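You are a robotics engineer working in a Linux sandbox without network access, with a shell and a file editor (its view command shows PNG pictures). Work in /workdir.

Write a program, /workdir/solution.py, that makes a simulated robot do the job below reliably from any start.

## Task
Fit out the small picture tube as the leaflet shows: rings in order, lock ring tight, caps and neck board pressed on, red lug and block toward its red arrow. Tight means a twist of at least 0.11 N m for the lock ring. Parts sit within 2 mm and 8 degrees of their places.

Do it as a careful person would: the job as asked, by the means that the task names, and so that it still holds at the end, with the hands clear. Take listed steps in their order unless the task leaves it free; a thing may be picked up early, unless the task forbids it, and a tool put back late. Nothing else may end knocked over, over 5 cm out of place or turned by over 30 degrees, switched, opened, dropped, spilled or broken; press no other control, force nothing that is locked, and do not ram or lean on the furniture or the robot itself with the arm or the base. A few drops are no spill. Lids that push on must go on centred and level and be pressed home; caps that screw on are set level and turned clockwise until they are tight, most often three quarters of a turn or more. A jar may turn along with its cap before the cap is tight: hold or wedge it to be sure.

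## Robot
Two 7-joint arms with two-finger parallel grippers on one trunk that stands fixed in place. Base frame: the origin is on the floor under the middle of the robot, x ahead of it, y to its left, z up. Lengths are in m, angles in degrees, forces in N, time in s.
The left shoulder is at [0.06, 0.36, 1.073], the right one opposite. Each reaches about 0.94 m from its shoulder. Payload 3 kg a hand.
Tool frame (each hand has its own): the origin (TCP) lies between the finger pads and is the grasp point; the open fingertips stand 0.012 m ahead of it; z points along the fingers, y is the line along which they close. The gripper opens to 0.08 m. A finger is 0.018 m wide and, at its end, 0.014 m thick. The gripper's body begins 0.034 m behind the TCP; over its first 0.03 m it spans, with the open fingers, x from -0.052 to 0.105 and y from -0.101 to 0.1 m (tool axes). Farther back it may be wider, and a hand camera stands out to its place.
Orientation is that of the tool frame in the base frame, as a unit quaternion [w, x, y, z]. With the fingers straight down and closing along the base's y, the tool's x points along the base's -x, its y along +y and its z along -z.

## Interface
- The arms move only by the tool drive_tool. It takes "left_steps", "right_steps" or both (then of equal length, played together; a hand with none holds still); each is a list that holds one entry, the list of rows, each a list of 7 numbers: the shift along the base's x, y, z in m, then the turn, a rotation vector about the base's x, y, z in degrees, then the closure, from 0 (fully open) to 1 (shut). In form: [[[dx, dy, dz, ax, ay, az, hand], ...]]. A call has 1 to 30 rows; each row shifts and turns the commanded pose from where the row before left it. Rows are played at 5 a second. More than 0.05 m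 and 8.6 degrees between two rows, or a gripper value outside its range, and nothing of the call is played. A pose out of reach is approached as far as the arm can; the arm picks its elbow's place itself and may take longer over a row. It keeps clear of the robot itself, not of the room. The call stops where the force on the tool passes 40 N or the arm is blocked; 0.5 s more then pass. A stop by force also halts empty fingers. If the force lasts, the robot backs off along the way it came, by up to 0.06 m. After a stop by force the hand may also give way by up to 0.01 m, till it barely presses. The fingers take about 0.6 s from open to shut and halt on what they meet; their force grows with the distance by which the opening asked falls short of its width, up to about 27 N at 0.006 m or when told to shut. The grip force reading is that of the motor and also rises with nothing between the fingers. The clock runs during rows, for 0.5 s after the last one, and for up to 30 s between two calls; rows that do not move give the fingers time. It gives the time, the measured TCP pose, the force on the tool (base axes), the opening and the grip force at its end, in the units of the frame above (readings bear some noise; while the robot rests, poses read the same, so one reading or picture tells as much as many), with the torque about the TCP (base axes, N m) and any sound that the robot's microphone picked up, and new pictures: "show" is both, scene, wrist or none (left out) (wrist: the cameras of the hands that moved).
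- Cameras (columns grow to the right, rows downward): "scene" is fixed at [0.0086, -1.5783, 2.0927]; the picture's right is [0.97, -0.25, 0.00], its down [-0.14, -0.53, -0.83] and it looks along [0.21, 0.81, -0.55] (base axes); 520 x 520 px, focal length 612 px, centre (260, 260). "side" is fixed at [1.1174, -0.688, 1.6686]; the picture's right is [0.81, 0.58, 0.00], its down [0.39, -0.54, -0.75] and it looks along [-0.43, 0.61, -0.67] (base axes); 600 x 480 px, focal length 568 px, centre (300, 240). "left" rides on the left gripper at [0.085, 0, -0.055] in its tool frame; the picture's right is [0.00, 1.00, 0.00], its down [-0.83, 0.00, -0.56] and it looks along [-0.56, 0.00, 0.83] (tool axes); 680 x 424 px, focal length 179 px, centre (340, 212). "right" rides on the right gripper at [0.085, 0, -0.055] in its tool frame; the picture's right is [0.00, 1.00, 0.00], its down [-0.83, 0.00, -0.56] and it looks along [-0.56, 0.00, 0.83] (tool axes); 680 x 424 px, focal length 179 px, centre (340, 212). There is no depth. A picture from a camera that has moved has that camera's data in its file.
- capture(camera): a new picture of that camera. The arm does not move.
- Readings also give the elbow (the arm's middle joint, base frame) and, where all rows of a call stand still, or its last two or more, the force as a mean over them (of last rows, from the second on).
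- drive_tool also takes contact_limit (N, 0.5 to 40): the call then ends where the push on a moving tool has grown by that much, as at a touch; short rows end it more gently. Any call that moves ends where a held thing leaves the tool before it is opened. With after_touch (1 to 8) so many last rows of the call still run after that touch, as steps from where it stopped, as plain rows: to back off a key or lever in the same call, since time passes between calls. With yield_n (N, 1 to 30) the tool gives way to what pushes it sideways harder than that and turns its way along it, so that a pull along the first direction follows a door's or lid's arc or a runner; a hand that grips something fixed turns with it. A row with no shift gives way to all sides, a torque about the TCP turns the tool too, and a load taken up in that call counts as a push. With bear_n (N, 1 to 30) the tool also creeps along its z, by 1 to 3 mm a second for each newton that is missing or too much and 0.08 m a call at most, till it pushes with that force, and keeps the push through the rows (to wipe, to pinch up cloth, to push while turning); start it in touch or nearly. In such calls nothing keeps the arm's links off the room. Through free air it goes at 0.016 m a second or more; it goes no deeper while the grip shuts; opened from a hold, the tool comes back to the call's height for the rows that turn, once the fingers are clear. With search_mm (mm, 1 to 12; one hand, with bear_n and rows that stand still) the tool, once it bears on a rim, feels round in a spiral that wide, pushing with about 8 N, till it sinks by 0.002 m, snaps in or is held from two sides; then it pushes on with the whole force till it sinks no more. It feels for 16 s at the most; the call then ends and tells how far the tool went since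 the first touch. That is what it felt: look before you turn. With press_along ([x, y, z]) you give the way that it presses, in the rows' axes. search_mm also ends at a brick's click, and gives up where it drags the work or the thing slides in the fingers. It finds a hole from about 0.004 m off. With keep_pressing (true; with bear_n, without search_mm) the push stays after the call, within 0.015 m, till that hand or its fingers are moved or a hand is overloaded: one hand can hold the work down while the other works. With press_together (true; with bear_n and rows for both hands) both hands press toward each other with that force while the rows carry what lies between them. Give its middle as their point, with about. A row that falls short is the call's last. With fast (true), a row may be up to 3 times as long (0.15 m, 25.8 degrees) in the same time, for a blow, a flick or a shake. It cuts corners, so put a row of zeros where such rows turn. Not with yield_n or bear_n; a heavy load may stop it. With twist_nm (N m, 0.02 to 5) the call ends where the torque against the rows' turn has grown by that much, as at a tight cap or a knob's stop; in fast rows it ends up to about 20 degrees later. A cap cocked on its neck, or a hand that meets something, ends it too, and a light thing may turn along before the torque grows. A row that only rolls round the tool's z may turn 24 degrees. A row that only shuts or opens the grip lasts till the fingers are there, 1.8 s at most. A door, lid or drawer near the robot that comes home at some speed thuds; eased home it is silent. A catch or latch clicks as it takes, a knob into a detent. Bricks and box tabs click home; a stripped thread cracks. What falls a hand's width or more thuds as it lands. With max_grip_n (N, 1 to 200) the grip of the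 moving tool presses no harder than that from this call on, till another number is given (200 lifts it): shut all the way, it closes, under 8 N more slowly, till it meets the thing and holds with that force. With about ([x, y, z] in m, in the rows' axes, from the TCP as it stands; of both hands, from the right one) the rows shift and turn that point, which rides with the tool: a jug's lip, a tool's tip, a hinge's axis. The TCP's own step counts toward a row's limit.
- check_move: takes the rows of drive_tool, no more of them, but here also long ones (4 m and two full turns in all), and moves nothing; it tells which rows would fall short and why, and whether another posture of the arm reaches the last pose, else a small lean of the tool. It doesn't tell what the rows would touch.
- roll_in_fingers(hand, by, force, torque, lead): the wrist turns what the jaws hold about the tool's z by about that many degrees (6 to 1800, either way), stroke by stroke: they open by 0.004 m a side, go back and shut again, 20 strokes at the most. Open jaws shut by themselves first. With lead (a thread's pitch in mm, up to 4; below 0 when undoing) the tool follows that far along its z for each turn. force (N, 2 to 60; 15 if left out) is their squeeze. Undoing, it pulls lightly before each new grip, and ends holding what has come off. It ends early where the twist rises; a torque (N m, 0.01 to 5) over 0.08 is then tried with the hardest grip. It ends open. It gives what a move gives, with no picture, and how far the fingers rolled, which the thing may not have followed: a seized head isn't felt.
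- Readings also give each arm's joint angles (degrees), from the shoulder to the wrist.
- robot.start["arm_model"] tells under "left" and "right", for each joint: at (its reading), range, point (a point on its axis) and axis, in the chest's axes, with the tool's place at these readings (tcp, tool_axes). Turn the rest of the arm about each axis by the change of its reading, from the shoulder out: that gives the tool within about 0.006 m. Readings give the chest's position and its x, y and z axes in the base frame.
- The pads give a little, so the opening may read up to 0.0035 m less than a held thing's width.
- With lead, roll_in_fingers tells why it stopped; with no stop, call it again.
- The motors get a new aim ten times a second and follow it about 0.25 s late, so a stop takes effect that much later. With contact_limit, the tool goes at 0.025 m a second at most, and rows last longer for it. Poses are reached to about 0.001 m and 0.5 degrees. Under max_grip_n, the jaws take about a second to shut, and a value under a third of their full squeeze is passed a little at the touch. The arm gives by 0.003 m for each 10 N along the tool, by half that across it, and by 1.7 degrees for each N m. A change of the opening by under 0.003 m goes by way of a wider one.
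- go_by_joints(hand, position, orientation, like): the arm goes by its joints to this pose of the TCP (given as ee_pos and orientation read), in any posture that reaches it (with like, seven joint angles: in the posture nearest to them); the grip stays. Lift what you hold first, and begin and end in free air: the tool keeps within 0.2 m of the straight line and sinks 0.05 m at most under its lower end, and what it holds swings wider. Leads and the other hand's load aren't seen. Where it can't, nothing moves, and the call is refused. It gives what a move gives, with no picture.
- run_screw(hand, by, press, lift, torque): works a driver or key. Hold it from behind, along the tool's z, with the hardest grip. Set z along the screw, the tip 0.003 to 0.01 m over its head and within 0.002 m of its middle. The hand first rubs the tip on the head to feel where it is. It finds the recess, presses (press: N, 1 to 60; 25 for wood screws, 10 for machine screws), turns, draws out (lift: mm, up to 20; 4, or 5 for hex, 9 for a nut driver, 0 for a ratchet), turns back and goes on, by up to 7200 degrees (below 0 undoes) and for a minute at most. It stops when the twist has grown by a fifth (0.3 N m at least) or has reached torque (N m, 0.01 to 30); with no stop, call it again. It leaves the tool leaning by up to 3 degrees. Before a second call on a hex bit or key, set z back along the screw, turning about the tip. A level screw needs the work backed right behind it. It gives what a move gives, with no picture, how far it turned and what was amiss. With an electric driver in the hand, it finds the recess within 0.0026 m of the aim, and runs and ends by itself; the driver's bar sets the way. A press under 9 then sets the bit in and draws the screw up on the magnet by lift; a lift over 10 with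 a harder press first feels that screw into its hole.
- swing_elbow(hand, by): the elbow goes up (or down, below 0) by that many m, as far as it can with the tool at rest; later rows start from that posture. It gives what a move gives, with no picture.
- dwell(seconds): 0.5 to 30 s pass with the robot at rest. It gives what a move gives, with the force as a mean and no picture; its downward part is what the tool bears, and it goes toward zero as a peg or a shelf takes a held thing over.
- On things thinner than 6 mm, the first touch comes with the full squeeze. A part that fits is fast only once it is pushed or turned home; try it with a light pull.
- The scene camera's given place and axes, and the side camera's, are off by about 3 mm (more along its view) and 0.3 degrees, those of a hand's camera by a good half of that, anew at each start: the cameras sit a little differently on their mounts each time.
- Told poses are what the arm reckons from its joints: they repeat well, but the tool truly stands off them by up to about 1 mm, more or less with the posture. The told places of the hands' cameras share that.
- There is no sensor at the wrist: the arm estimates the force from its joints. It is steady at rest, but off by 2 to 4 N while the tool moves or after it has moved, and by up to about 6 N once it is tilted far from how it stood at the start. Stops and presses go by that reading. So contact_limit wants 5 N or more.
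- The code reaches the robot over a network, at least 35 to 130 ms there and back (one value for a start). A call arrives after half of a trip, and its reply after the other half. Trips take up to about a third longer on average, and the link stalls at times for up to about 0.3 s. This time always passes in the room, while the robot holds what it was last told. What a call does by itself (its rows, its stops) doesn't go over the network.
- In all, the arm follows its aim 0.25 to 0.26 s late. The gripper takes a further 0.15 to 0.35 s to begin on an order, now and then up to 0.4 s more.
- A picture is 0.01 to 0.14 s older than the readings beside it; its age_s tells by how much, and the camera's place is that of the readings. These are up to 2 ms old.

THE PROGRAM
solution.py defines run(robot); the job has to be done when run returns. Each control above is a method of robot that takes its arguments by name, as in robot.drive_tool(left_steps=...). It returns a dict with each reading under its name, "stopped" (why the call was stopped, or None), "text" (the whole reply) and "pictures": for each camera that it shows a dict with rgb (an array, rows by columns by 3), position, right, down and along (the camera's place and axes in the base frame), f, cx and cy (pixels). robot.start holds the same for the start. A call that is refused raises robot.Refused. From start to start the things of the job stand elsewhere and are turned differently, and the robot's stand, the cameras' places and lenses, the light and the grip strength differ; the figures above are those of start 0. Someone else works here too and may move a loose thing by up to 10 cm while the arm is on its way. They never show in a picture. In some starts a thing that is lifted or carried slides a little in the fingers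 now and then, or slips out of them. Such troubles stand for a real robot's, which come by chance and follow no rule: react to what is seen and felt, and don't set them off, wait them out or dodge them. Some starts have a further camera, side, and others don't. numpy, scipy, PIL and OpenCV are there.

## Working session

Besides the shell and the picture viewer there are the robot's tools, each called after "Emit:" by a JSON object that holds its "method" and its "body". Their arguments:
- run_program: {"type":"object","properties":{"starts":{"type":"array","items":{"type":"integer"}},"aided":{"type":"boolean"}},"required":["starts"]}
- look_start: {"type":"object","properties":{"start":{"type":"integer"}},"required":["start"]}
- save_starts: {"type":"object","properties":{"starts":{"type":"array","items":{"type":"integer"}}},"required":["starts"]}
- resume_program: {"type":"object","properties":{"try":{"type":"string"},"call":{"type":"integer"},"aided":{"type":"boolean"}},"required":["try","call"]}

Start 0 reads:
clock: 0.0
left_ee_pos: [0.5594, 0.1069, 1.2548]
left_orientation: [0.0, 0.0, 1.0, 0.0]
left_ft_force: [0.0, 0.0, 0.0]
left_ft_torque: [0.0, 0.0, 0.0]
left_finger_gap: 0.0799
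left_gripper_force: 0.2
left_joint angles: [22.5, 0.6, 4.4, 90.7, -0.1, 88.7, 26.9]
left_elbow: [0.137, 0.3211, 1.388]
right_ee_pos: [0.5021, -0.2469, 1.2781]
right_orientation: [0.001, -0.001, 1.0, 0.0]
right_ft_force: [0.0, 0.0, 0.0]
right_ft_torque: [0.0, 0.0, 0.0]
right_finger_gap: 0.0799
right_gripper_force: 0.1
right_joint angles: [7.5, -17.4, 5.6, 106.8, 1.6, 90.4, 12.8]
right_elbow: [0.043, -0.3541, 1.3993]
chest position: [0.0, -0.0001, 1.073]
chest axes: [[1.0, -0.0002, 0.0], [0.0002, 1.0, 0.0], [0.0, 0.0, 1.0]]
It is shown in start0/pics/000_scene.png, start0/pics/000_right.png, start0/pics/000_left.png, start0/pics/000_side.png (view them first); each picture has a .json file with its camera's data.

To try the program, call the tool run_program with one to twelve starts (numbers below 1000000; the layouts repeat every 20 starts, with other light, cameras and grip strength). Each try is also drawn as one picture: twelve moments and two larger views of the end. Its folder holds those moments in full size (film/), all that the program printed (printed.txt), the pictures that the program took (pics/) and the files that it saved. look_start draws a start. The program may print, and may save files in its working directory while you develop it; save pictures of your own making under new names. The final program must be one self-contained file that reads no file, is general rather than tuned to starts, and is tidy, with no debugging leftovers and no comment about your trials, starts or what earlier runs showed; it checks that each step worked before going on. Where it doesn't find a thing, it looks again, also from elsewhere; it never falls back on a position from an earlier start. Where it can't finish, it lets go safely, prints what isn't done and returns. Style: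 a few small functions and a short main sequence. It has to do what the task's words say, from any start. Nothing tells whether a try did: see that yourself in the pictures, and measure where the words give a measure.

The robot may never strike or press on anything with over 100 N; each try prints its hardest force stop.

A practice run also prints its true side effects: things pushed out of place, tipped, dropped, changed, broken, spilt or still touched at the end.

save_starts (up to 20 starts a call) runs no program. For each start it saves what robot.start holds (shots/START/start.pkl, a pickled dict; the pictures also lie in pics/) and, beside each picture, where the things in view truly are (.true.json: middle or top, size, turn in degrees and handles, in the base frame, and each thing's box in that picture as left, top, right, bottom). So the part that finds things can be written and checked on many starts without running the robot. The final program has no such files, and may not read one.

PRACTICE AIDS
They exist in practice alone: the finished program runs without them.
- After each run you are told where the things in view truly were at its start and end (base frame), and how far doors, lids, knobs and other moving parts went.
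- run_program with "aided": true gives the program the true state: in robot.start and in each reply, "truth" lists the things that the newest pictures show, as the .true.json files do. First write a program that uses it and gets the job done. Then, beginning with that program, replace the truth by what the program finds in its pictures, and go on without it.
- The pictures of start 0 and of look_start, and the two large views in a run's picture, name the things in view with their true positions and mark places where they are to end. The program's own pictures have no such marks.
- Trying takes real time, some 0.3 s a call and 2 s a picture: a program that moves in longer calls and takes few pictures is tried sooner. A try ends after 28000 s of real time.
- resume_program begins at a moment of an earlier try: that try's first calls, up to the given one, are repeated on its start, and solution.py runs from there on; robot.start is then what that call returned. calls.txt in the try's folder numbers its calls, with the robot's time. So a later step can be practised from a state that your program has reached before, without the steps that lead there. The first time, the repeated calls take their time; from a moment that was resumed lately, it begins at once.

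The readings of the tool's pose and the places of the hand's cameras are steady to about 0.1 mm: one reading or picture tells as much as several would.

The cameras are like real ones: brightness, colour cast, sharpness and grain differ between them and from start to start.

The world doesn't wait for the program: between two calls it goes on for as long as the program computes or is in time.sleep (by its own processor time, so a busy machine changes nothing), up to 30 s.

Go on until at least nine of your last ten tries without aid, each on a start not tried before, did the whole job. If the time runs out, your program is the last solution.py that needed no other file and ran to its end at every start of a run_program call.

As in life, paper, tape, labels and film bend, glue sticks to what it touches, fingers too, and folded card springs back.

```bash
cd /workdir; ls -laR . | head -60; cat start0/pics/*.json; nproc; free -g
```

```text
.:
total 16
drwxr-xr-x  4 agent agent 4096 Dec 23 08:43 .
drwxr-xr-x 22 root  root  4096 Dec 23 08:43 ..
drwxr-xr-x  2 agent agent 4096 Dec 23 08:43 pics
drwxr-xr-x  3 agent agent 4096 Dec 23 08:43 start0

./pics:
total 8
drwxr-xr-x 2 agent agent 4096 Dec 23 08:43 .
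drwxr-xr-x 4 agent agent 4096 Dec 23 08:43 ..

./start0:
total 12
drwxr-xr-x 3 agent agent 4096 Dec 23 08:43 .
drwxr-xr-x 4 agent agent 4096 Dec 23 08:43 ..
drwxr-xr-x 2 agent agent 4096 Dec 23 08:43 pics

./start0/pics:
total 1864
drwxr-xr-x 2 agent agent   4096 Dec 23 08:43 .
drwxr-xr-x 3 agent agent   4096 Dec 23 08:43 ..
-rw-r--r-- 1 agent agent    191 Jan  1  1970 000_left.json
-rw-r--r-- 1 agent agent 450552 Jan  1  1970 000_left.png
-rw-r--r-- 1 agent agent    193 Jan  1  1970 000_right.json
-rw-r--r-- 1 agent agent 497587 Jan  1  1970 000_right.png
-rw-r--r-- 1 agent agent    199 Jan  1  1970 000_scene.json
-rw-r--r-- 1 agent agent 409621 Jan  1  1970 000_scene.png
-rw-r--r-- 1 agent agent    195 Jan  1  1970 000_side.json
-rw-r--r-- 1 agent agent 516170 Jan  1  1970 000_side.png
{"position": [0.4747, 0.1072, 1.3099], "right": [0.0019, 1.0, 0.0], "down": [0.827, -0.0016, 0.5622], "along": [0.5622, -0.0011, -0.827], "f": 178.6, "cx": 340.0, "cy": 212.0, "age_s": 0.104}{"position": [0.417, -0.2482, 1.3321], "right": [0.0, 1.0, -0.0011], "down": [0.8259, 0.0006, 0.5638], "along": [0.5638, -0.0009, -0.8259], "f": 178.6, "cx": 340.0, "cy": 212.0, "age_s": 0.122}{"position": [0.0086, -1.5783, 2.0927], "right": [0.9689, -0.2474, 0.0], "down": [-0.1362, -0.5335, -0.8347], "along": [0.2065, 0.8088, -0.5506], "f": 611.6, "cx": 260.0, "cy": 260.0, "age_s": 0.095}{"position": [1.1174, -0.688, 1.6686], "right": [0.8147, 0.5798, 0.0], "down": [0.386, -0.5424, -0.7462], "along": [-0.4327, 0.608, -0.6657], "f": 568.3, "cx": 300.0, "cy": 240.0, "age_s": 0.101}2
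               total        used        free      shared  buff/cache   available
Mem:               3           0           3           0           0           3
Swap:              0           0           0
```

View /workdir/start0/pics/000_scene.png

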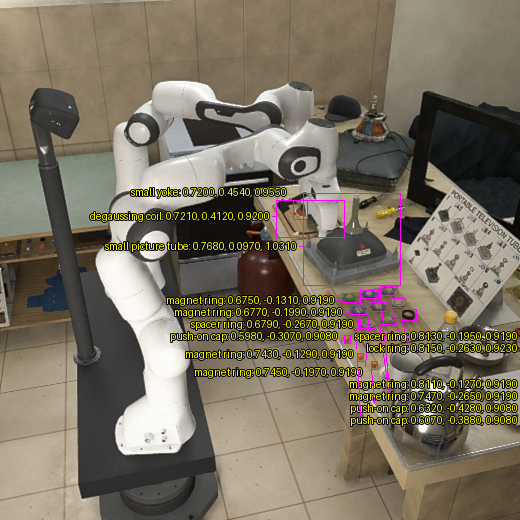

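View /workdir/start0/pics/000_right.png

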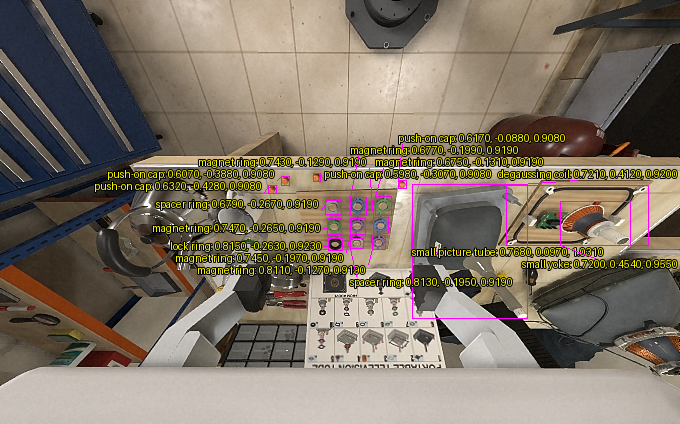

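View /workdir/start0/pics/000_left.png

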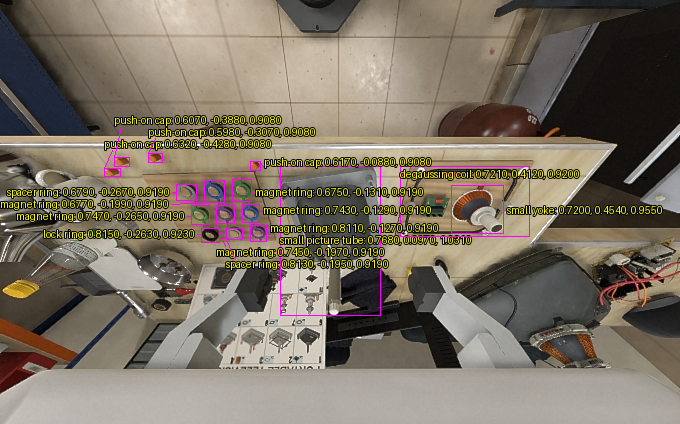

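View /workdir/start0/pics/000_side.png

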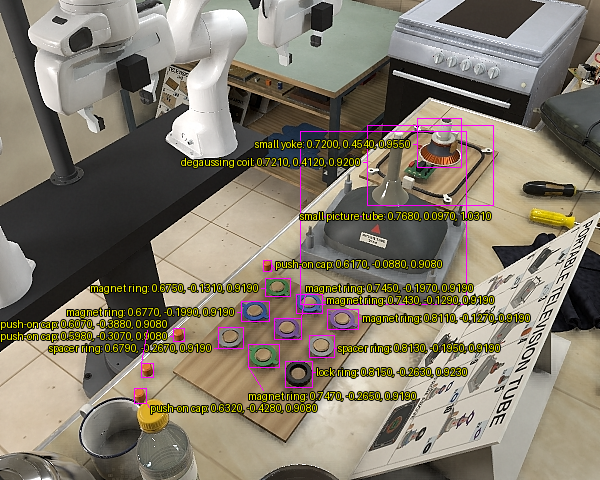

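Emit:
{"method": "save_starts", "body": {"starts": [0,1,2,3,4,5,6,7,8,9,10,11,12,13,14,15,16,17,18,19]}}

```text
shots/0: start.pkl, pics/000_scene.true.json, pics/000_right.true.json, pics/000_left.true.json, pics/000_side.true.json
shots/1: start.pkl, pics/000_scene.true.json, pics/000_right.true.json, pics/000_left.true.json, pics/000_side.true.json
shots/2: start.pkl, pics/000_scene.true.json, pics/000_right.true.json, pics/000_left.true.json, pics/000_side.true.json
shots/3: start.pkl, pics/000_scene.true.json, pics/000_right.true.json, pics/000_left.true.json, pics/000_side.true.json
shots/4: start.pkl, pics/000_scene.true.json, pics/000_right.true.json, pics/000_left.true.json, pics/000_side.true.json
shots/5: start.pkl, pics/000_scene.true.json, pics/000_right.true.json, pics/000_left.true.json, pics/000_side.true.json
shots/6: start.pkl, pics/000_scene.true.json, pics/000_right.true.json, pics/000_left.true.json, pics/000_side.true.json
shots/7: start.pkl, pics/000_scene.true.json, pics/000_right.true.json, pics/000_left.true.json, pics/000_side.true.json
shots/8: start.pkl, pics/000_scene.true.json, pics/000_right.true.json, pics/000_left.true.json, pics/000_side.true.json
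shots/9: start.pkl, pics/000_scene.true.json, pics/000_right.true.json, pics/000_left.true.json, pics/000_side.true.json
shots/10: start.pkl, pics/000_scene.true.json, pics/000_right.true.json, pics/000_left.true.json, pics/000_side.true.json
shots/11: start.pkl, pics/000_scene.true.json, pics/000_right.true.json, pics/000_left.true.json, pics/000_side.true.json
shots/12: start.pkl, pics/000_scene.true.json, pics/000_right.true.json, pics/000_left.true.json, pics/000_side.true.json
shots/13: start.pkl, pics/000_scene.true.json, pics/000_right.true.json, pics/000_left.true.json, pics/000_side.true.json
shots/14: start.pkl, pics/000_scene.true.json, pics/000_right.true.json, pics/000_left.true.json, pics/000_side.true.json
shots/15: start.pkl, pics/000_scene.true.json, pics/000_right.true.json, pics/000_left.true.json, pics/000_side.true.json
shots/16: start.pkl, pics/000_scene.true.json, pics/000_right.true.json, pics/000_left.true.json, pics/000_side.true.json
shots/17: start.pkl, pics/000_scene.true.json, pics/000_right.true.json, pics/000_left.true.json, pics/000_side.true.json
shots/18: start.pkl, pics/000_scene.true.json, pics/000_right.true.json, pics/000_left.true.json, pics/000_side.true.json
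shots/19: start.pkl, pics/000_scene.true.json, pics/000_right.true.json, pics/000_left.true.json, pics/000_side.true.json
```

Emit:
{"method": "look_start", "body": {"start": 1}}

```text
clock: 0.0
left_ee_pos: [0.5379, 0.2393, 1.2471]
left_orientation: [0.0, 0.0, 1.0, 0.0]
left_ft_force: [0.0, 0.0, 0.0]
left_ft_torque: [0.0, 0.0, 0.0]
left_finger_gap: 0.0799
left_gripper_force: 0.1
left_joint angles: [6.5, -11.9, 6.8, 105.9, 1.4, 85.9, 13.0]
left_elbow: [0.0741, 0.3489, 1.399]
right_ee_pos: [0.6237, -0.2565, 1.2504]
right_orientation: [0.0, 0.0, 1.0, 0.0]
right_ft_force: [0.0, 0.0, 0.0]
right_ft_torque: [0.0, 0.0, 0.0]
right_finger_gap: 0.0799
right_gripper_force: 0.0
right_joint angles: [6.0, 3.0, 4.6, 88.3, -0.2, 88.6, 10.6]
right_elbow: [0.1579, -0.343, 1.384]
chest position: [0.0001, 0.0001, 1.0731]
chest axes: [[1.0, -0.0002, 0.0], [0.0002, 1.0, 0.0], [0.0, 0.0, 1.0]]
pictures: runs/002_start1/pics/000_scene.png, runs/002_start1/pics/000_right.png, runs/002_start1/pics/000_left.png, runs/002_start1/pics/000_side.png
```

```bash
cd /workdir; ls -R shots/0 runs; cat shots/0/pics/000_side.true.json; echo; python3 -c "
import pickle
s=pickle.load(open('shots/0/start.pkl','rb'))
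for k,v in s.items():
    if k=='pictures':
        for c,p in v.items(): print(c,{a:(b.shape if hasattr(b,'shape') else b) for a,b in p.items()})
    else: print(k,v)
"; python3 -V; pip list 2>/dev/null
```

```text
runs:
002_start1

runs/002_start1:
pics

runs/002_start1/pics:
000_left.json
000_left.png
000_right.json
000_right.png
000_scene.json
000_scene.png
000_side.json
000_side.png

shots/0:
pics
start.pkl

shots/0/pics:
000_left.json
000_left.png
000_left.true.json
000_right.json
000_right.png
000_right.true.json
000_scene.json
000_scene.png
000_scene.true.json
000_side.json
000_side.png
000_side.true.json
{"time_s": 0.0, "things": [{"name": "small picture tube", "centre": [0.768, 0.097, 1.031], "size": [0.274, 0.226, 0.262], "yaw": 9.0, "tilt": 0, "foot_top_z": [0.9, 1.162], "box": [300, 131, 466, 304]}, {"name": "degaussing coil", "centre": [0.721, 0.412, 0.92], "size": [0.256, 0.208, 0.027], "yaw": -90.0, "tilt": 0, "foot_top_z": [0.907, 0.934], "box": [367, 125, 493, 205]}, {"name": "small yoke", "centre": [0.72, 0.454, 0.955], "size": [0.1, 0.11, 0.095], "yaw": -90.0, "tilt": 0, "foot_top_z": [0.908, 1.003], "box": [417, 118, 461, 167]}, {"name": "magnet ring", "centre": [0.745, -0.197, 0.919], "size": [0.058, 0.042, 0.003], "yaw": -7.0, "tilt": 0, "foot_top_z": [0.918, 0.921], "box": [274, 318, 301, 339]}, {"name": "magnet ring", "centre": [0.811, -0.127, 0.919], "size": [0.058, 0.042, 0.003], "yaw": 2.0, "tilt": 0, "foot_top_z": [0.918, 0.921], "box": [327, 309, 358, 329]}, {"name": "spacer ring", "centre": [0.679, -0.267, 0.919], "size": [0.042, 0.042, 0.003], "yaw": -88.0, "tilt": 0, "foot_top_z": [0.918, 0.921], "box": [218, 327, 243, 348]}, {"name": "magnet ring", "centre": [0.675, -0.131, 0.919], "size": [0.058, 0.042, 0.003], "yaw": -7.0, "tilt": 0,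 "foot_top_z": [0.918, 0.921], "box": [265, 278, 290, 296]}, {"name": "magnet ring", "centre": [0.747, -0.265, 0.919], "size": [0.058, 0.042, 0.003], "yaw": 2.0, "tilt": 0, "foot_top_z": [0.918, 0.921], "box": [248, 344, 279, 367]}, {"name": "spacer ring", "centre": [0.813, -0.195, 0.919], "size": [0.042, 0.042, 0.003], "yaw": -88.0, "tilt": 0, "foot_top_z": [0.918, 0.921], "box": [309, 335, 334, 357]}, {"name": "magnet ring", "centre": [0.743, -0.129, 0.919], "size": [0.058, 0.042, 0.003], "yaw": -7.0, "tilt": 0, "foot_top_z": [0.918, 0.921], "box": [296, 294, 322, 313]}, {"name": "magnet ring", "centre": [0.677, -0.199, 0.919], "size": [0.058, 0.042, 0.003], "yaw": 2.0, "tilt": 0, "foot_top_z": [0.918, 0.921], "box": [241, 301, 269, 321]}, {"name": "push-on cap", "centre": [0.632, -0.428, 0.908], "size": [0.016, 0.016, 0.017], "yaw": 24.0, "tilt": 0, "foot_top_z": [0.9, 0.917], "box": [134, 388, 146, 403]}, {"name": "push-on cap", "centre": [0.617, -0.088, 0.908], "size": [0.016, 0.016, 0.017], "yaw": 73.0, "tilt": 0, "foot_top_z": [0.9, 0.917], "box": [263, 260, 271, 271]}, {"name": "push-on cap", "centre": [0.598, -0.307, 0.908], "size": [0.016, 0.016, 0.017], "yaw": 35.0, "tilt": 0, "foot_top_z": [0.9, 0.917], "box": [173, 328, 184, 341]}, {"name": "push-on cap", "centre": [0.607, -0.388, 0.908], "size": [0.016, 0.016, 0.017], "yaw": 90.0, "tilt": 0, "foot_top_z": [0.9, 0.917], "box": [141, 363, 153, 377]}, {"name": "lock ring", "centre": [0.815, -0.263, 0.923], "size": [0.043, 0.043, 0.011], "yaw": -88.0, "tilt": 0, "foot_top_z": [0.918, 0.929], "box": [285, 361, 312, 387]}]}
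stopped None
text clock: 0.0
left_ee_pos: [0.5594, 0.1069, 1.2548]
left_orientation: [0.0, 0.0, 1.0, 0.0]
left_ft_force: [0.0, 0.0, 0.0]
left_ft_torque: [0.0, 0.0, 0.0]
left_finger_gap: 0.0799
left_gripper_force: 0.2
left_joint angles: [22.5, 0.6, 4.4, 90.7, -0.1, 88.7, 26.9]
left_elbow: [0.137, 0.3211, 1.388]
right_ee_pos: [0.5021, -0.2469, 1.2781]
right_orientation: [0.001, -0.001, 1.0, 0.0]
right_ft_force: [0.0, 0.0, 0.0]
right_ft_torque: [0.0, 0.0, 0.0]
right_finger_gap: 0.0799
right_gripper_force: 0.1
right_joint angles: [7.5, -17.4, 5.6, 106.8, 1.6, 90.4, 12.8]
right_elbow: [0.043, -0.3541, 1.3993]
chest position: [0.0, -0.0001, 1.073]
chest axes: [[1.0, -0.0002, 0.0], [0.0002, 1.0, 0.0], [0.0, 0.0, 1.0]]
clock 0.0
left_ee_pos [0.5594, 0.1069, 1.2548]
left_orientation [0.0, 0.0, 1.0, 0.0]
left_ft_force [0.0, 0.0, 0.0]
left_ft_torque [0.0, 0.0, 0.0]
left_finger_gap 0.0799
left_gripper_force 0.2
left_joint angles [22.5, 0.6, 4.4, 90.7, -0.1, 88.7, 26.9]
left_elbow [0.137, 0.3211, 1.388]
right_ee_pos [0.5021, -0.2469, 1.2781]
right_orientation [0.001, -0.001, 1.0, 0.0]
right_ft_force [0.0, 0.0, 0.0]
right_ft_torque [0.0, 0.0, 0.0]
right_finger_gap 0.0799
right_gripper_force 0.1
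right_joint angles [7.5, -17.4, 5.6, 106.8, 1.6, 90.4, 12.8]
right_elbow [0.043, -0.3541, 1.3993]
chest position [0.0, -0.0001, 1.073]
chest axes [[1.0, -0.0002, 0.0], [0.0002, 1.0, 0.0], [0.0, 0.0, 1.0]]
scene {'position': (3,), 'right': (3,), 'down': (3,), 'along': (3,), 'f': 611.6, 'cx': 260.0, 'cy': 260.0, 'age_s': 0.095, 'rgb': (520, 520, 3)}
right {'position': (3,), 'right': (3,), 'down': (3,), 'along': (3,), 'f': 178.6, 'cx': 340.0, 'cy': 212.0, 'age_s': 0.122, 'rgb': (424, 680, 3)}
left {'position': (3,), 'right': (3,), 'down': (3,), 'along': (3,), 'f': 178.6, 'cx': 340.0, 'cy': 212.0, 'age_s': 0.104, 'rgb': (424, 680, 3)}
side {'position': (3,), 'right': (3,), 'down': (3,), 'along': (3,), 'f': 568.3, 'cx': 300.0, 'cy': 240.0, 'age_s': 0.101, 'rgb': (480, 600, 3)}
arm_model {'left': {'at': [22.5, 0.64, 4.44, 90.66, -0.06, 88.71, 26.93], 'range': [[-164.0, 164.0], [-99.0, 99.0], [-164.0, 164.0], [6.0, 174.0], [-164.0, 164.0], [-33.0, 179.0], [-209.0, 119.0]], 'point': [[0.06, 0.36, 0.0], [0.06, 0.36, 0.0], [0.0632, 0.3587, 0.316], [0.1368, 0.3213, 0.3151], [0.4807, 0.1466, 0.3889], [0.4807, 0.1466, 0.3889], [0.5592, 0.1067, 0.2818]], 'axis': [[0.0, 0.0, -1.0], [0.3826, 0.9239, 0.0], [-0.0103, 0.0043, -0.9999], [0.453, 0.8915, -0.0009], [-0.8913, 0.4529, 0.0226], [0.453, 0.8915, 0.0001], [0.0001, -0.0002, 1.0]], 'slides': [False, False, False, False, False, False, False], 'tcp': [0.5592, 0.1067, 0.1818], 'tool_axes': [[-1.0, 0.0002, 0.0001], [0.0002, 1.0, 0.0002], [-0.0001, 0.0002, -1.0]]}, 'right': {'at': [7.48, -17.4, 5.64, 106.83, 1.63, 90.39, 12.81], 'range': [[-164.0, 164.0], [-99.0, 99.0], [-164.0, 164.0], [6.0, 174.0], [-164.0, 164.0], [-33.0, 179.0], [-209.0, 119.0]], 'point': [[0.06, -0.36, 0.0], [0.06, -0.36, 0.0], [-0.0337, -0.3723, 0.3015], [0.0429, -0.3541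, 0.3261], [0.416, -0.2663, 0.4119], [0.416, -0.2663, 0.4119], [0.502, -0.2467, 0.305]], 'axis': [[0.0, 0.0, 1.0], [-0.1303, 0.9915, 0.0], [-0.2965, -0.039, 0.9542], [-0.2226, 0.9745, -0.0294], [0.9748, 0.2229, 0.0086], [-0.2229, 0.9748, -0.0009], [0.002, -0.0005, -1.0]], 'slides': [False, False, False, False, False, False, False], 'tcp': [0.5022, -0.2467, 0.205], 'tool_axes': [[-1.0, -0.0013, -0.002], [-0.0013, 1.0, -0.0005], [0.002, -0.0005, -1.0]]}}
Python 3.13.15
```

View /workdir/shots/0/pics/000_side.png

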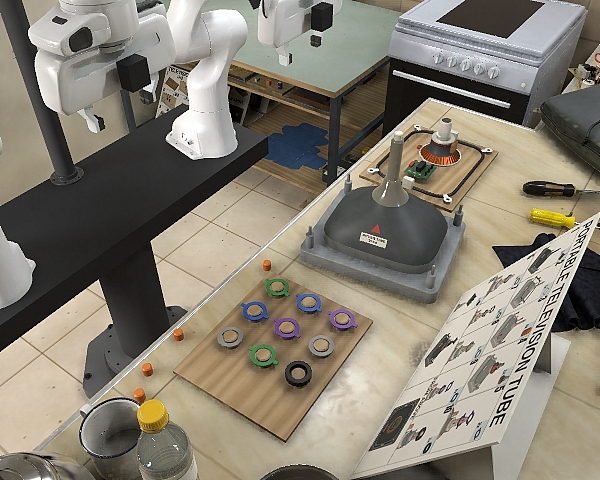

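```bash
cd /workdir; mkdir -p tmp; cat > tmp/mont.py <<'E'
import sys
from PIL import Image, ImageDraw
def mont(files,out,cols,scale=1.0,crop=None,labels=None):
    ims=[Image.open(f).convert('RGB') if isinstance(f,str) else f for f in files]
    if crop: ims=[i.crop(crop) for i in ims]
    ims=[i.resize((int(i.width*scale),int(i.height*scale)),Image.LANCZOS) for i in ims]
    w=max(i.width for i in ims);h=max(i.height for i in ims)
    rows=(len(ims)+cols-1)//cols
    M=Image.new('RGB',(w*cols,h*rows))
    d=ImageDraw.Draw(M)
    for k,i in enumerate(ims):
        M.paste(i,((k%cols)*w,(k//cols)*h))
        d.text(((k%cols)*w+3,(k//cols)*h+3),labels[k] if labels else (files[k] if isinstance(files[k],str) else str(k)),fill=(255,255,0))
    M.save(out)
E
python3 -c "
import sys; sys.path.insert(0,'tmp')
from mont import mont
mont([f'shots/{i}/pics/000_side.png' for i in range(0,9)],'tmp/a.png',3)
mont([f'shots/{i}/pics/000_side.png' for i in range(9,20)],'tmp/b.png',4,0.8)
"
python3 - <<'E'
import json,glob
for i in range(20):
    seen={}
    for f in glob.glob(f'shots/{i}/pics/*.true.json'):
        for t in json.load(open(f))['things']:
            seen[(t['name'],tuple(t['centre']))]=t
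    print('---',i)
    for k,t in sorted(seen.items()):
        if t['name'] in('magnet ring','spacer ring'): continue
        print(t['name'],t['centre'],t['size'],t['yaw'],t['foot_top_z'],{a:b for a,b in t.items() if a not in ('name','centre','size','yaw','foot_top_z','box','tilt')})
E
```

```text
--- 0
degaussing coil [0.721, 0.412, 0.92] [0.256, 0.208, 0.027] -90.0 [0.907, 0.934] {}
lock ring [0.815, -0.263, 0.923] [0.043, 0.043, 0.011] -88.0 [0.918, 0.929] {}
push-on cap [0.598, -0.307, 0.908] [0.016, 0.016, 0.017] 35.0 [0.9, 0.917] {}
push-on cap [0.607, -0.388, 0.908] [0.016, 0.016, 0.017] 90.0 [0.9, 0.917] {}
push-on cap [0.617, -0.088, 0.908] [0.016, 0.016, 0.017] 73.0 [0.9, 0.917] {}
push-on cap [0.632, -0.428, 0.908] [0.016, 0.016, 0.017] 24.0 [0.9, 0.917] {}
small picture tube [0.768, 0.097, 1.031] [0.274, 0.226, 0.262] 9.0 [0.9, 1.162] {}
small yoke [0.72, 0.454, 0.955] [0.1, 0.11, 0.095] -90.0 [0.908, 1.003] {}
--- 1
degaussing coil [0.729, 0.566, 0.92] [0.256, 0.208, 0.027] -92.0 [0.907, 0.934] {}
lock ring [0.817, -0.111, 0.923] [0.043, 0.043, 0.011] -92.0 [0.918, 0.929] {}
push-on cap [0.598, -0.021, 0.908] [0.016, 0.016, 0.017] -30.0 [0.9, 0.917] {}
push-on cap [0.625, -0.159, 0.908] [0.016, 0.016, 0.017] 99.0 [0.897, 0.919] {}
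push-on cap [0.748, -0.284, 0.908] [0.016, 0.016, 0.017] 98.0 [0.9, 0.917] {}
push-on cap [0.83, -0.271, 0.908] [0.016, 0.016, 0.017] 120.0 [0.9, 0.917] {}
small picture tube [0.778, 0.219, 1.031] [0.274, 0.226, 0.262] 3.0 [0.9, 1.162] {}
small yoke [0.729, 0.608, 0.955] [0.1, 0.11, 0.095] -92.0 [0.908, 1.003] {}
--- 2
degaussing coil [0.512, 0.463, 0.92] [0.256, 0.208, 0.027] -88.0 [0.907, 0.934] {}
lock ring [0.598, -0.221, 0.923] [0.043, 0.043, 0.011] -90.0 [0.918, 0.929] {}
push-on cap [0.385, -0.113, 0.908] [0.016, 0.016, 0.017] 41.0 [0.9, 0.917] {}
push-on cap [0.403, -0.245, 0.908] [0.016, 0.016, 0.017] -169.0 [0.9, 0.917] {}
push-on cap [0.415, -0.349, 0.908] [0.016, 0.016, 0.017] -163.0 [0.9, 0.917] {}
push-on cap [0.549, -0.372, 0.908] [0.016, 0.016, 0.017] 142.0 [0.9, 0.917] {}
small picture tube [0.538, 0.134, 1.031] [0.274, 0.226, 0.262] -85.0 [0.9, 1.162] {}
small yoke [0.509, 0.505, 0.955] [0.1, 0.11, 0.095] -88.0 [0.908, 1.003] {}
--- 3
degaussing coil [0.672, 0.608, 0.92] [0.256, 0.208, 0.027] -87.0 [0.907, 0.934] {}
lock ring [0.767, -0.063, 0.923] [0.043, 0.043, 0.011] -89.0 [0.918, 0.929] {}
push-on cap [0.53, 0.231, 0.908] [0.016, 0.016, 0.017] 166.0 [0.9, 0.917] {}
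push-on cap [0.549, -0.05, 0.908] [0.016, 0.016, 0.017] 20.0 [0.9, 0.917] {}
push-on cap [0.616, -0.224, 0.908] [0.016, 0.016, 0.017] 66.0 [0.9, 0.917] {}
push-on cap [0.693, -0.205, 0.908] [0.016, 0.016, 0.017] -84.0 [0.9, 0.917] {}
small picture tube [0.674, 0.282, 1.031] [0.274, 0.226, 0.262] -92.0 [0.9, 1.162] {}
small yoke [0.669, 0.649, 0.955] [0.1, 0.11, 0.095] -87.0 [0.908, 1.003] {}
--- 4
degaussing coil [0.673, 0.572, 0.92] [0.256, 0.208, 0.027] -93.0 [0.907, 0.934] {}
lock ring [0.729, -0.119, 0.923] [0.043, 0.043, 0.011] -92.0 [0.918, 0.929] {}
push-on cap [0.623, -0.272, 0.908] [0.016, 0.016, 0.017] -154.0 [0.9, 0.917] {}
push-on cap [0.696, -0.208, 0.916] [0.016, 0.016, 0.017] 72.0 [0.908, 0.925] {}
push-on cap [0.724, -0.247, 0.908] [0.016, 0.016, 0.017] -126.0 [0.9, 0.917] {}
push-on cap [0.736, -0.288, 0.908] [0.016, 0.016, 0.017] -73.0 [0.9, 0.917] {}
small picture tube [0.739, 0.229, 1.031] [0.274, 0.226, 0.262] -96.0 [0.9, 1.162] {}
small yoke [0.674, 0.614, 0.955] [0.1, 0.11, 0.095] -93.0 [0.908, 1.003] {}
--- 5
degaussing coil [0.712, 0.564, 0.92] [0.256, 0.208, 0.027] -87.0 [0.907, 0.934] {}
lock ring [0.798, -0.121, 0.923] [0.043, 0.043, 0.011] -90.0 [0.918, 0.929] {}
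push-on cap [0.589, -0.168, 0.908] [0.016, 0.016, 0.017] 25.0 [0.9, 0.917] {}
push-on cap [0.601, -0.125, 0.908] [0.016, 0.016, 0.017] -153.0 [0.9, 0.917] {}
push-on cap [0.63, -0.266, 0.908] [0.016, 0.016, 0.017] 14.0 [0.9, 0.917] {}
push-on cap [0.779, -0.229, 0.908] [0.016, 0.016, 0.017] -156.0 [0.9, 0.917] {}
small picture tube [0.73, 0.232, 1.031] [0.274, 0.226, 0.262] -93.0 [0.9, 1.162] {}
small yoke [0.709, 0.606, 0.955] [0.1, 0.11, 0.095] -87.0 [0.908, 1.003] {}
--- 6
degaussing coil [0.613, 0.576, 0.92] [0.256, 0.208, 0.027] -91.0 [0.907, 0.934] {}
lock ring [0.698, -0.121, 0.923] [0.043, 0.043, 0.011] -90.0 [0.918, 0.929] {}
push-on cap [0.534, -0.172, 0.916] [0.016, 0.016, 0.017] 170.0 [0.908, 0.925] {}
push-on cap [0.561, -0.285, 0.908] [0.016, 0.016, 0.017] -166.0 [0.9, 0.917] {}
push-on cap [0.627, -0.248, 0.908] [0.016, 0.016, 0.017] 55.0 [0.9, 0.917] {}
push-on cap [0.67, -0.249, 0.908] [0.016, 0.016, 0.017] -17.0 [0.9, 0.917] {}
small picture tube [0.675, 0.226, 1.031] [0.274, 0.226, 0.262] -95.0 [0.9, 1.162] {}
small yoke [0.612, 0.618, 0.955] [0.1, 0.11, 0.095] -91.0 [0.908, 1.003] {}
--- 7
degaussing coil [0.624, 0.632, 0.92] [0.256, 0.208, 0.027] -96.0 [0.907, 0.934] {}
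lock ring [0.698, -0.071, 0.923] [0.043, 0.043, 0.011] -90.0 [0.918, 0.929] {}
push-on cap [0.502, -0.149, 0.908] [0.016, 0.016, 0.017] -153.0 [0.9, 0.917] {}
push-on cap [0.665, -0.182, 0.908] [0.016, 0.016, 0.017] -54.0 [0.9, 0.917] {}
push-on cap [0.753, -0.177, 0.908] [0.016, 0.016, 0.017] 45.0 [0.897, 0.919] {}
push-on cap [0.754, -0.013, 0.908] [0.016, 0.016, 0.017] -93.0 [0.897, 0.919] {}
small picture tube [0.687, 0.253, 1.031] [0.274, 0.226, 0.262] 174.0 [0.9, 1.162] {}
small yoke [0.627, 0.673, 0.955] [0.1, 0.11, 0.095] -96.0 [0.908, 1.003] {}
--- 8
degaussing coil [0.582, 0.495, 0.92] [0.256, 0.208, 0.027] -91.0 [0.907, 0.934] {}
lock ring [0.654, -0.175, 0.923] [0.043, 0.043, 0.011] -93.0 [0.918, 0.929] {}
push-on cap [0.44, 0.036, 0.908] [0.016, 0.016, 0.017] 10.0 [0.9, 0.917] {}
push-on cap [0.445, -0.078, 0.908] [0.016, 0.016, 0.017] 8.0 [0.9, 0.917] {}
push-on cap [0.479, -0.299, 0.908] [0.016, 0.016, 0.017] 2.0 [0.9, 0.917] {}
push-on cap [0.543, -0.248, 0.916] [0.016, 0.016, 0.017] -10.0 [0.908, 0.925] {}
small picture tube [0.604, 0.186, 1.031] [0.274, 0.226, 0.262] -92.0 [0.9, 1.162] {}
small yoke [0.582, 0.537, 0.955] [0.1, 0.11, 0.095] -91.0 [0.908, 1.003] {}
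--- 9
degaussing coil [0.668, 0.539, 0.92] [0.256, 0.208, 0.027] -97.0 [0.907, 0.934] {}
lock ring [0.761, -0.121, 0.923] [0.043, 0.043, 0.011] -92.0 [0.918, 0.929] {}
push-on cap [0.551, -0.25, 0.908] [0.016, 0.016, 0.017] -152.0 [0.9, 0.917] {}
push-on cap [0.559, -0.11, 0.908] [0.016, 0.016, 0.017] 154.0 [0.9, 0.917] {}
push-on cap [0.65, -0.283, 0.908] [0.016, 0.016, 0.017] -151.0 [0.9, 0.917] {}
push-on cap [0.706, -0.276, 0.908] [0.016, 0.016, 0.017] -72.0 [0.9, 0.917] {}
small picture tube [0.773, 0.219, 1.031] [0.274, 0.226, 0.262] -89.0 [0.9, 1.162] {}
small yoke [0.672, 0.581, 0.955] [0.1, 0.11, 0.095] -97.0 [0.908, 1.003] {}
--- 10
degaussing coil [0.522, 0.542, 0.92] [0.256, 0.208, 0.027] -83.0 [0.907, 0.934] {}
lock ring [0.604, -0.128, 0.923] [0.043, 0.043, 0.011] -94.0 [0.918, 0.929] {}
push-on cap [0.396, -0.047, 0.908] [0.016, 0.016, 0.017] 11.0 [0.9, 0.917] {}
push-on cap [0.512, -0.284, 0.908] [0.016, 0.016, 0.017] 176.0 [0.9, 0.917] {}
push-on cap [0.61, -0.288, 0.908] [0.016, 0.016, 0.017] -119.0 [0.9, 0.917] {}
push-on cap [0.63, -0.191, 0.916] [0.016, 0.016, 0.017] -93.0 [0.908, 0.925] {}
small picture tube [0.554, 0.215, 1.031] [0.274, 0.226, 0.262] -93.0 [0.9, 1.162] {}
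small yoke [0.516, 0.584, 0.955] [0.1, 0.11, 0.095] -83.0 [0.908, 1.003] {}
--- 11
degaussing coil [0.676, 0.489, 0.92] [0.256, 0.208, 0.027] -92.0 [0.907, 0.934] {}
lock ring [0.785, -0.151, 0.923] [0.043, 0.043, 0.011] -90.0 [0.918, 0.929] {}
push-on cap [0.529, -0.152, 0.908] [0.016, 0.016, 0.017] -166.0 [0.9, 0.917] {}
push-on cap [0.649, -0.296, 0.908] [0.016, 0.016, 0.017] -89.0 [0.9, 0.917] {}
push-on cap [0.718, -0.335, 0.908] [0.016, 0.016, 0.017] -168.0 [0.9, 0.917] {}
push-on cap [0.785, -0.325, 0.908] [0.016, 0.016, 0.017] -22.0 [0.9, 0.917] {}
small picture tube [0.693, 0.187, 1.031] [0.274, 0.226, 0.262] 87.0 [0.9, 1.162] {}
small yoke [0.676, 0.531, 0.955] [0.1, 0.11, 0.095] -92.0 [0.908, 1.003] {}
--- 12
degaussing coil [0.621, 0.531, 0.92] [0.256, 0.208, 0.027] -85.0 [0.907, 0.934] {}
lock ring [0.72, -0.107, 0.923] [0.043, 0.043, 0.011] -93.0 [0.918, 0.929] {}
push-on cap [0.492, -0.086, 0.908] [0.016, 0.016, 0.017] -14.0 [0.9, 0.917] {}
push-on cap [0.506, 0.011, 0.908] [0.016, 0.016, 0.017] -139.0 [0.9, 0.917] {}
push-on cap [0.594, -0.24, 0.908] [0.016, 0.016, 0.017] -36.0 [0.9, 0.917] {}
push-on cap [0.735, -0.254, 0.908] [0.016, 0.016, 0.017] 51.0 [0.9, 0.917] {}
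small picture tube [0.684, 0.231, 1.031] [0.274, 0.226, 0.262] -8.0 [0.9, 1.162] {}
small yoke [0.616, 0.573, 0.955] [0.1, 0.11, 0.095] -85.0 [0.908, 1.003] {}
--- 13
degaussing coil [0.565, 0.525, 0.92] [0.256, 0.208, 0.027] -87.0 [0.907, 0.934] {}
lock ring [0.648, -0.171, 0.923] [0.043, 0.043, 0.011] -90.0 [0.918, 0.929] {}
push-on cap [0.438, -0.234, 0.908] [0.016, 0.016, 0.017] 147.0 [0.9, 0.917] {}
push-on cap [0.458, -0.121, 0.908] [0.016, 0.016, 0.017] -156.0 [0.9, 0.917] {}
push-on cap [0.705, -0.271, 0.908] [0.016, 0.016, 0.017] 110.0 [0.897, 0.919] {}
push-on cap [0.708, -0.18, 0.908] [0.016, 0.016, 0.017] 95.0 [0.897, 0.919] {}
small picture tube [0.571, 0.164, 1.031] [0.274, 0.226, 0.262] -87.0 [0.9, 1.162] {}
small yoke [0.562, 0.567, 0.955] [0.1, 0.11, 0.095] -87.0 [0.908, 1.003] {}
--- 14
degaussing coil [0.515, 0.541, 0.92] [0.256, 0.208, 0.027] -86.0 [0.907, 0.934] {}
lock ring [0.612, -0.109, 0.923] [0.043, 0.043, 0.011] -91.0 [0.918, 0.929] {}
push-on cap [0.412, -0.054, 0.908] [0.016, 0.016, 0.017] 29.0 [0.9, 0.917] {}
push-on cap [0.438, -0.231, 0.908] [0.016, 0.016, 0.017] -22.0 [0.9, 0.917] {}
push-on cap [0.452, -0.162, 0.916] [0.016, 0.016, 0.017] -124.0 [0.908, 0.925] {}
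push-on cap [0.521, -0.175, 0.916] [0.016, 0.016, 0.017] 38.0 [0.908, 0.925] {}
small picture tube [0.548, 0.23, 1.031] [0.274, 0.226, 0.262] -95.0 [0.9, 1.162] {}
small yoke [0.511, 0.582, 0.955] [0.1, 0.11, 0.095] -86.0 [0.908, 1.003] {}
--- 15
degaussing coil [0.685, 0.437, 0.92] [0.256, 0.208, 0.027] -90.0 [0.907, 0.934] {}
lock ring [0.748, -0.221, 0.923] [0.043, 0.043, 0.011] -90.0 [0.918, 0.929] {}
push-on cap [0.625, -0.353, 0.908] [0.016, 0.016, 0.017] -24.0 [0.9, 0.917] {}
push-on cap [0.661, -0.326, 0.908] [0.016, 0.016, 0.017] 83.0 [0.9, 0.917] {}
push-on cap [0.664, -0.364, 0.908] [0.016, 0.016, 0.017] -48.0 [0.9, 0.917] {}
push-on cap [0.707, -0.029, 0.908] [0.016, 0.016, 0.017] 101.0 [0.9, 0.917] {}
small picture tube [0.706, 0.134, 1.031] [0.274, 0.226, 0.262] -90.0 [0.9, 1.162] {}
small yoke [0.684, 0.479, 0.955] [0.1, 0.11, 0.095] -90.0 [0.908, 1.003] {}
--- 16
degaussing coil [0.731, 0.473, 0.92] [0.256, 0.208, 0.027] -90.0 [0.907, 0.934] {}
lock ring [0.798, -0.221, 0.923] [0.043, 0.043, 0.011] -90.0 [0.918, 0.929] {}
push-on cap [0.706, -0.374, 0.908] [0.016, 0.016, 0.017] -60.0 [0.9, 0.917] {}
push-on cap [0.733, -0.331, 0.908] [0.016, 0.016, 0.017] -15.0 [0.897, 0.919] {}
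push-on cap [0.762, -0.365, 0.908] [0.016, 0.016, 0.017] 163.0 [0.9, 0.917] {}
push-on cap [0.815, -0.383, 0.908] [0.016, 0.016, 0.017] -29.0 [0.9, 0.917] {}
small picture tube [0.766, 0.13, 1.031] [0.274, 0.226, 0.262] -83.0 [0.9, 1.162] {}
small yoke [0.73, 0.515, 0.955] [0.1, 0.11, 0.095] -90.0 [0.908, 1.003] {}
--- 17
degaussing coil [0.624, 0.52, 0.92] [0.256, 0.208, 0.027] -85.0 [0.907, 0.934] {}
lock ring [0.702, -0.118, 0.923] [0.043, 0.043, 0.011] -92.0 [0.918, 0.929] {}
push-on cap [0.499, -0.076, 0.908] [0.016, 0.016, 0.017] -41.0 [0.9, 0.917] {}
push-on cap [0.601, -0.223, 0.908] [0.016, 0.016, 0.017] 3.0 [0.897, 0.919] {}
push-on cap [0.633, -0.162, 0.916] [0.016, 0.016, 0.017] -125.0 [0.908, 0.925] {}
push-on cap [0.71, -0.226, 0.908] [0.016, 0.016, 0.017] 178.0 [0.897, 0.919] {}
small picture tube [0.678, 0.24, 1.031] [0.274, 0.226, 0.262] -180.0 [0.9, 1.162] {}
small yoke [0.62, 0.562, 0.955] [0.1, 0.11, 0.095] -85.0 [0.908, 1.003] {}
--- 18
degaussing coil [0.62, 0.541, 0.92] [0.256, 0.208, 0.027] -84.0 [0.907, 0.934] {}
lock ring [0.698, -0.121, 0.923] [0.043, 0.043, 0.011] -90.0 [0.918, 0.929] {}
push-on cap [0.508, -0.112, 0.908] [0.016, 0.016, 0.017] -76.0 [0.9, 0.917] {}
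push-on cap [0.545, -0.27, 0.908] [0.016, 0.016, 0.017] 77.0 [0.9, 0.917] {}
push-on cap [0.651, -0.183, 0.916] [0.016, 0.016, 0.017] 162.0 [0.908, 0.925] {}
push-on cap [0.663, -0.242, 0.908] [0.016, 0.016, 0.017] 149.0 [0.9, 0.917] {}
small picture tube [0.621, 0.226, 1.031] [0.274, 0.226, 0.262] -86.0 [0.9, 1.162] {}
small yoke [0.615, 0.583, 0.955] [0.1, 0.11, 0.095] -84.0 [0.908, 1.003] {}
--- 19
degaussing coil [0.662, 0.451, 0.92] [0.256, 0.208, 0.027] -86.0 [0.907, 0.934] {}
lock ring [0.748, -0.221, 0.923] [0.043, 0.043, 0.011] -90.0 [0.918, 0.929] {}
push-on cap [0.547, -0.014, 0.908] [0.016, 0.016, 0.017] -177.0 [0.9, 0.917] {}
push-on cap [0.584, -0.355, 0.908] [0.016, 0.016, 0.017] 75.0 [0.9, 0.917] {}
push-on cap [0.733, -0.391, 0.908] [0.016, 0.016, 0.017] -106.0 [0.9, 0.917] {}
push-on cap [0.787, -0.273, 0.916] [0.016, 0.016, 0.017] 139.0 [0.908, 0.925] {}
small picture tube [0.75, 0.118, 1.031] [0.274, 0.226, 0.262] -96.0 [0.9, 1.162] {}
small yoke [0.658, 0.493, 0.955] [0.1, 0.11, 0.095] -86.0 [0.908, 1.003] {}
```

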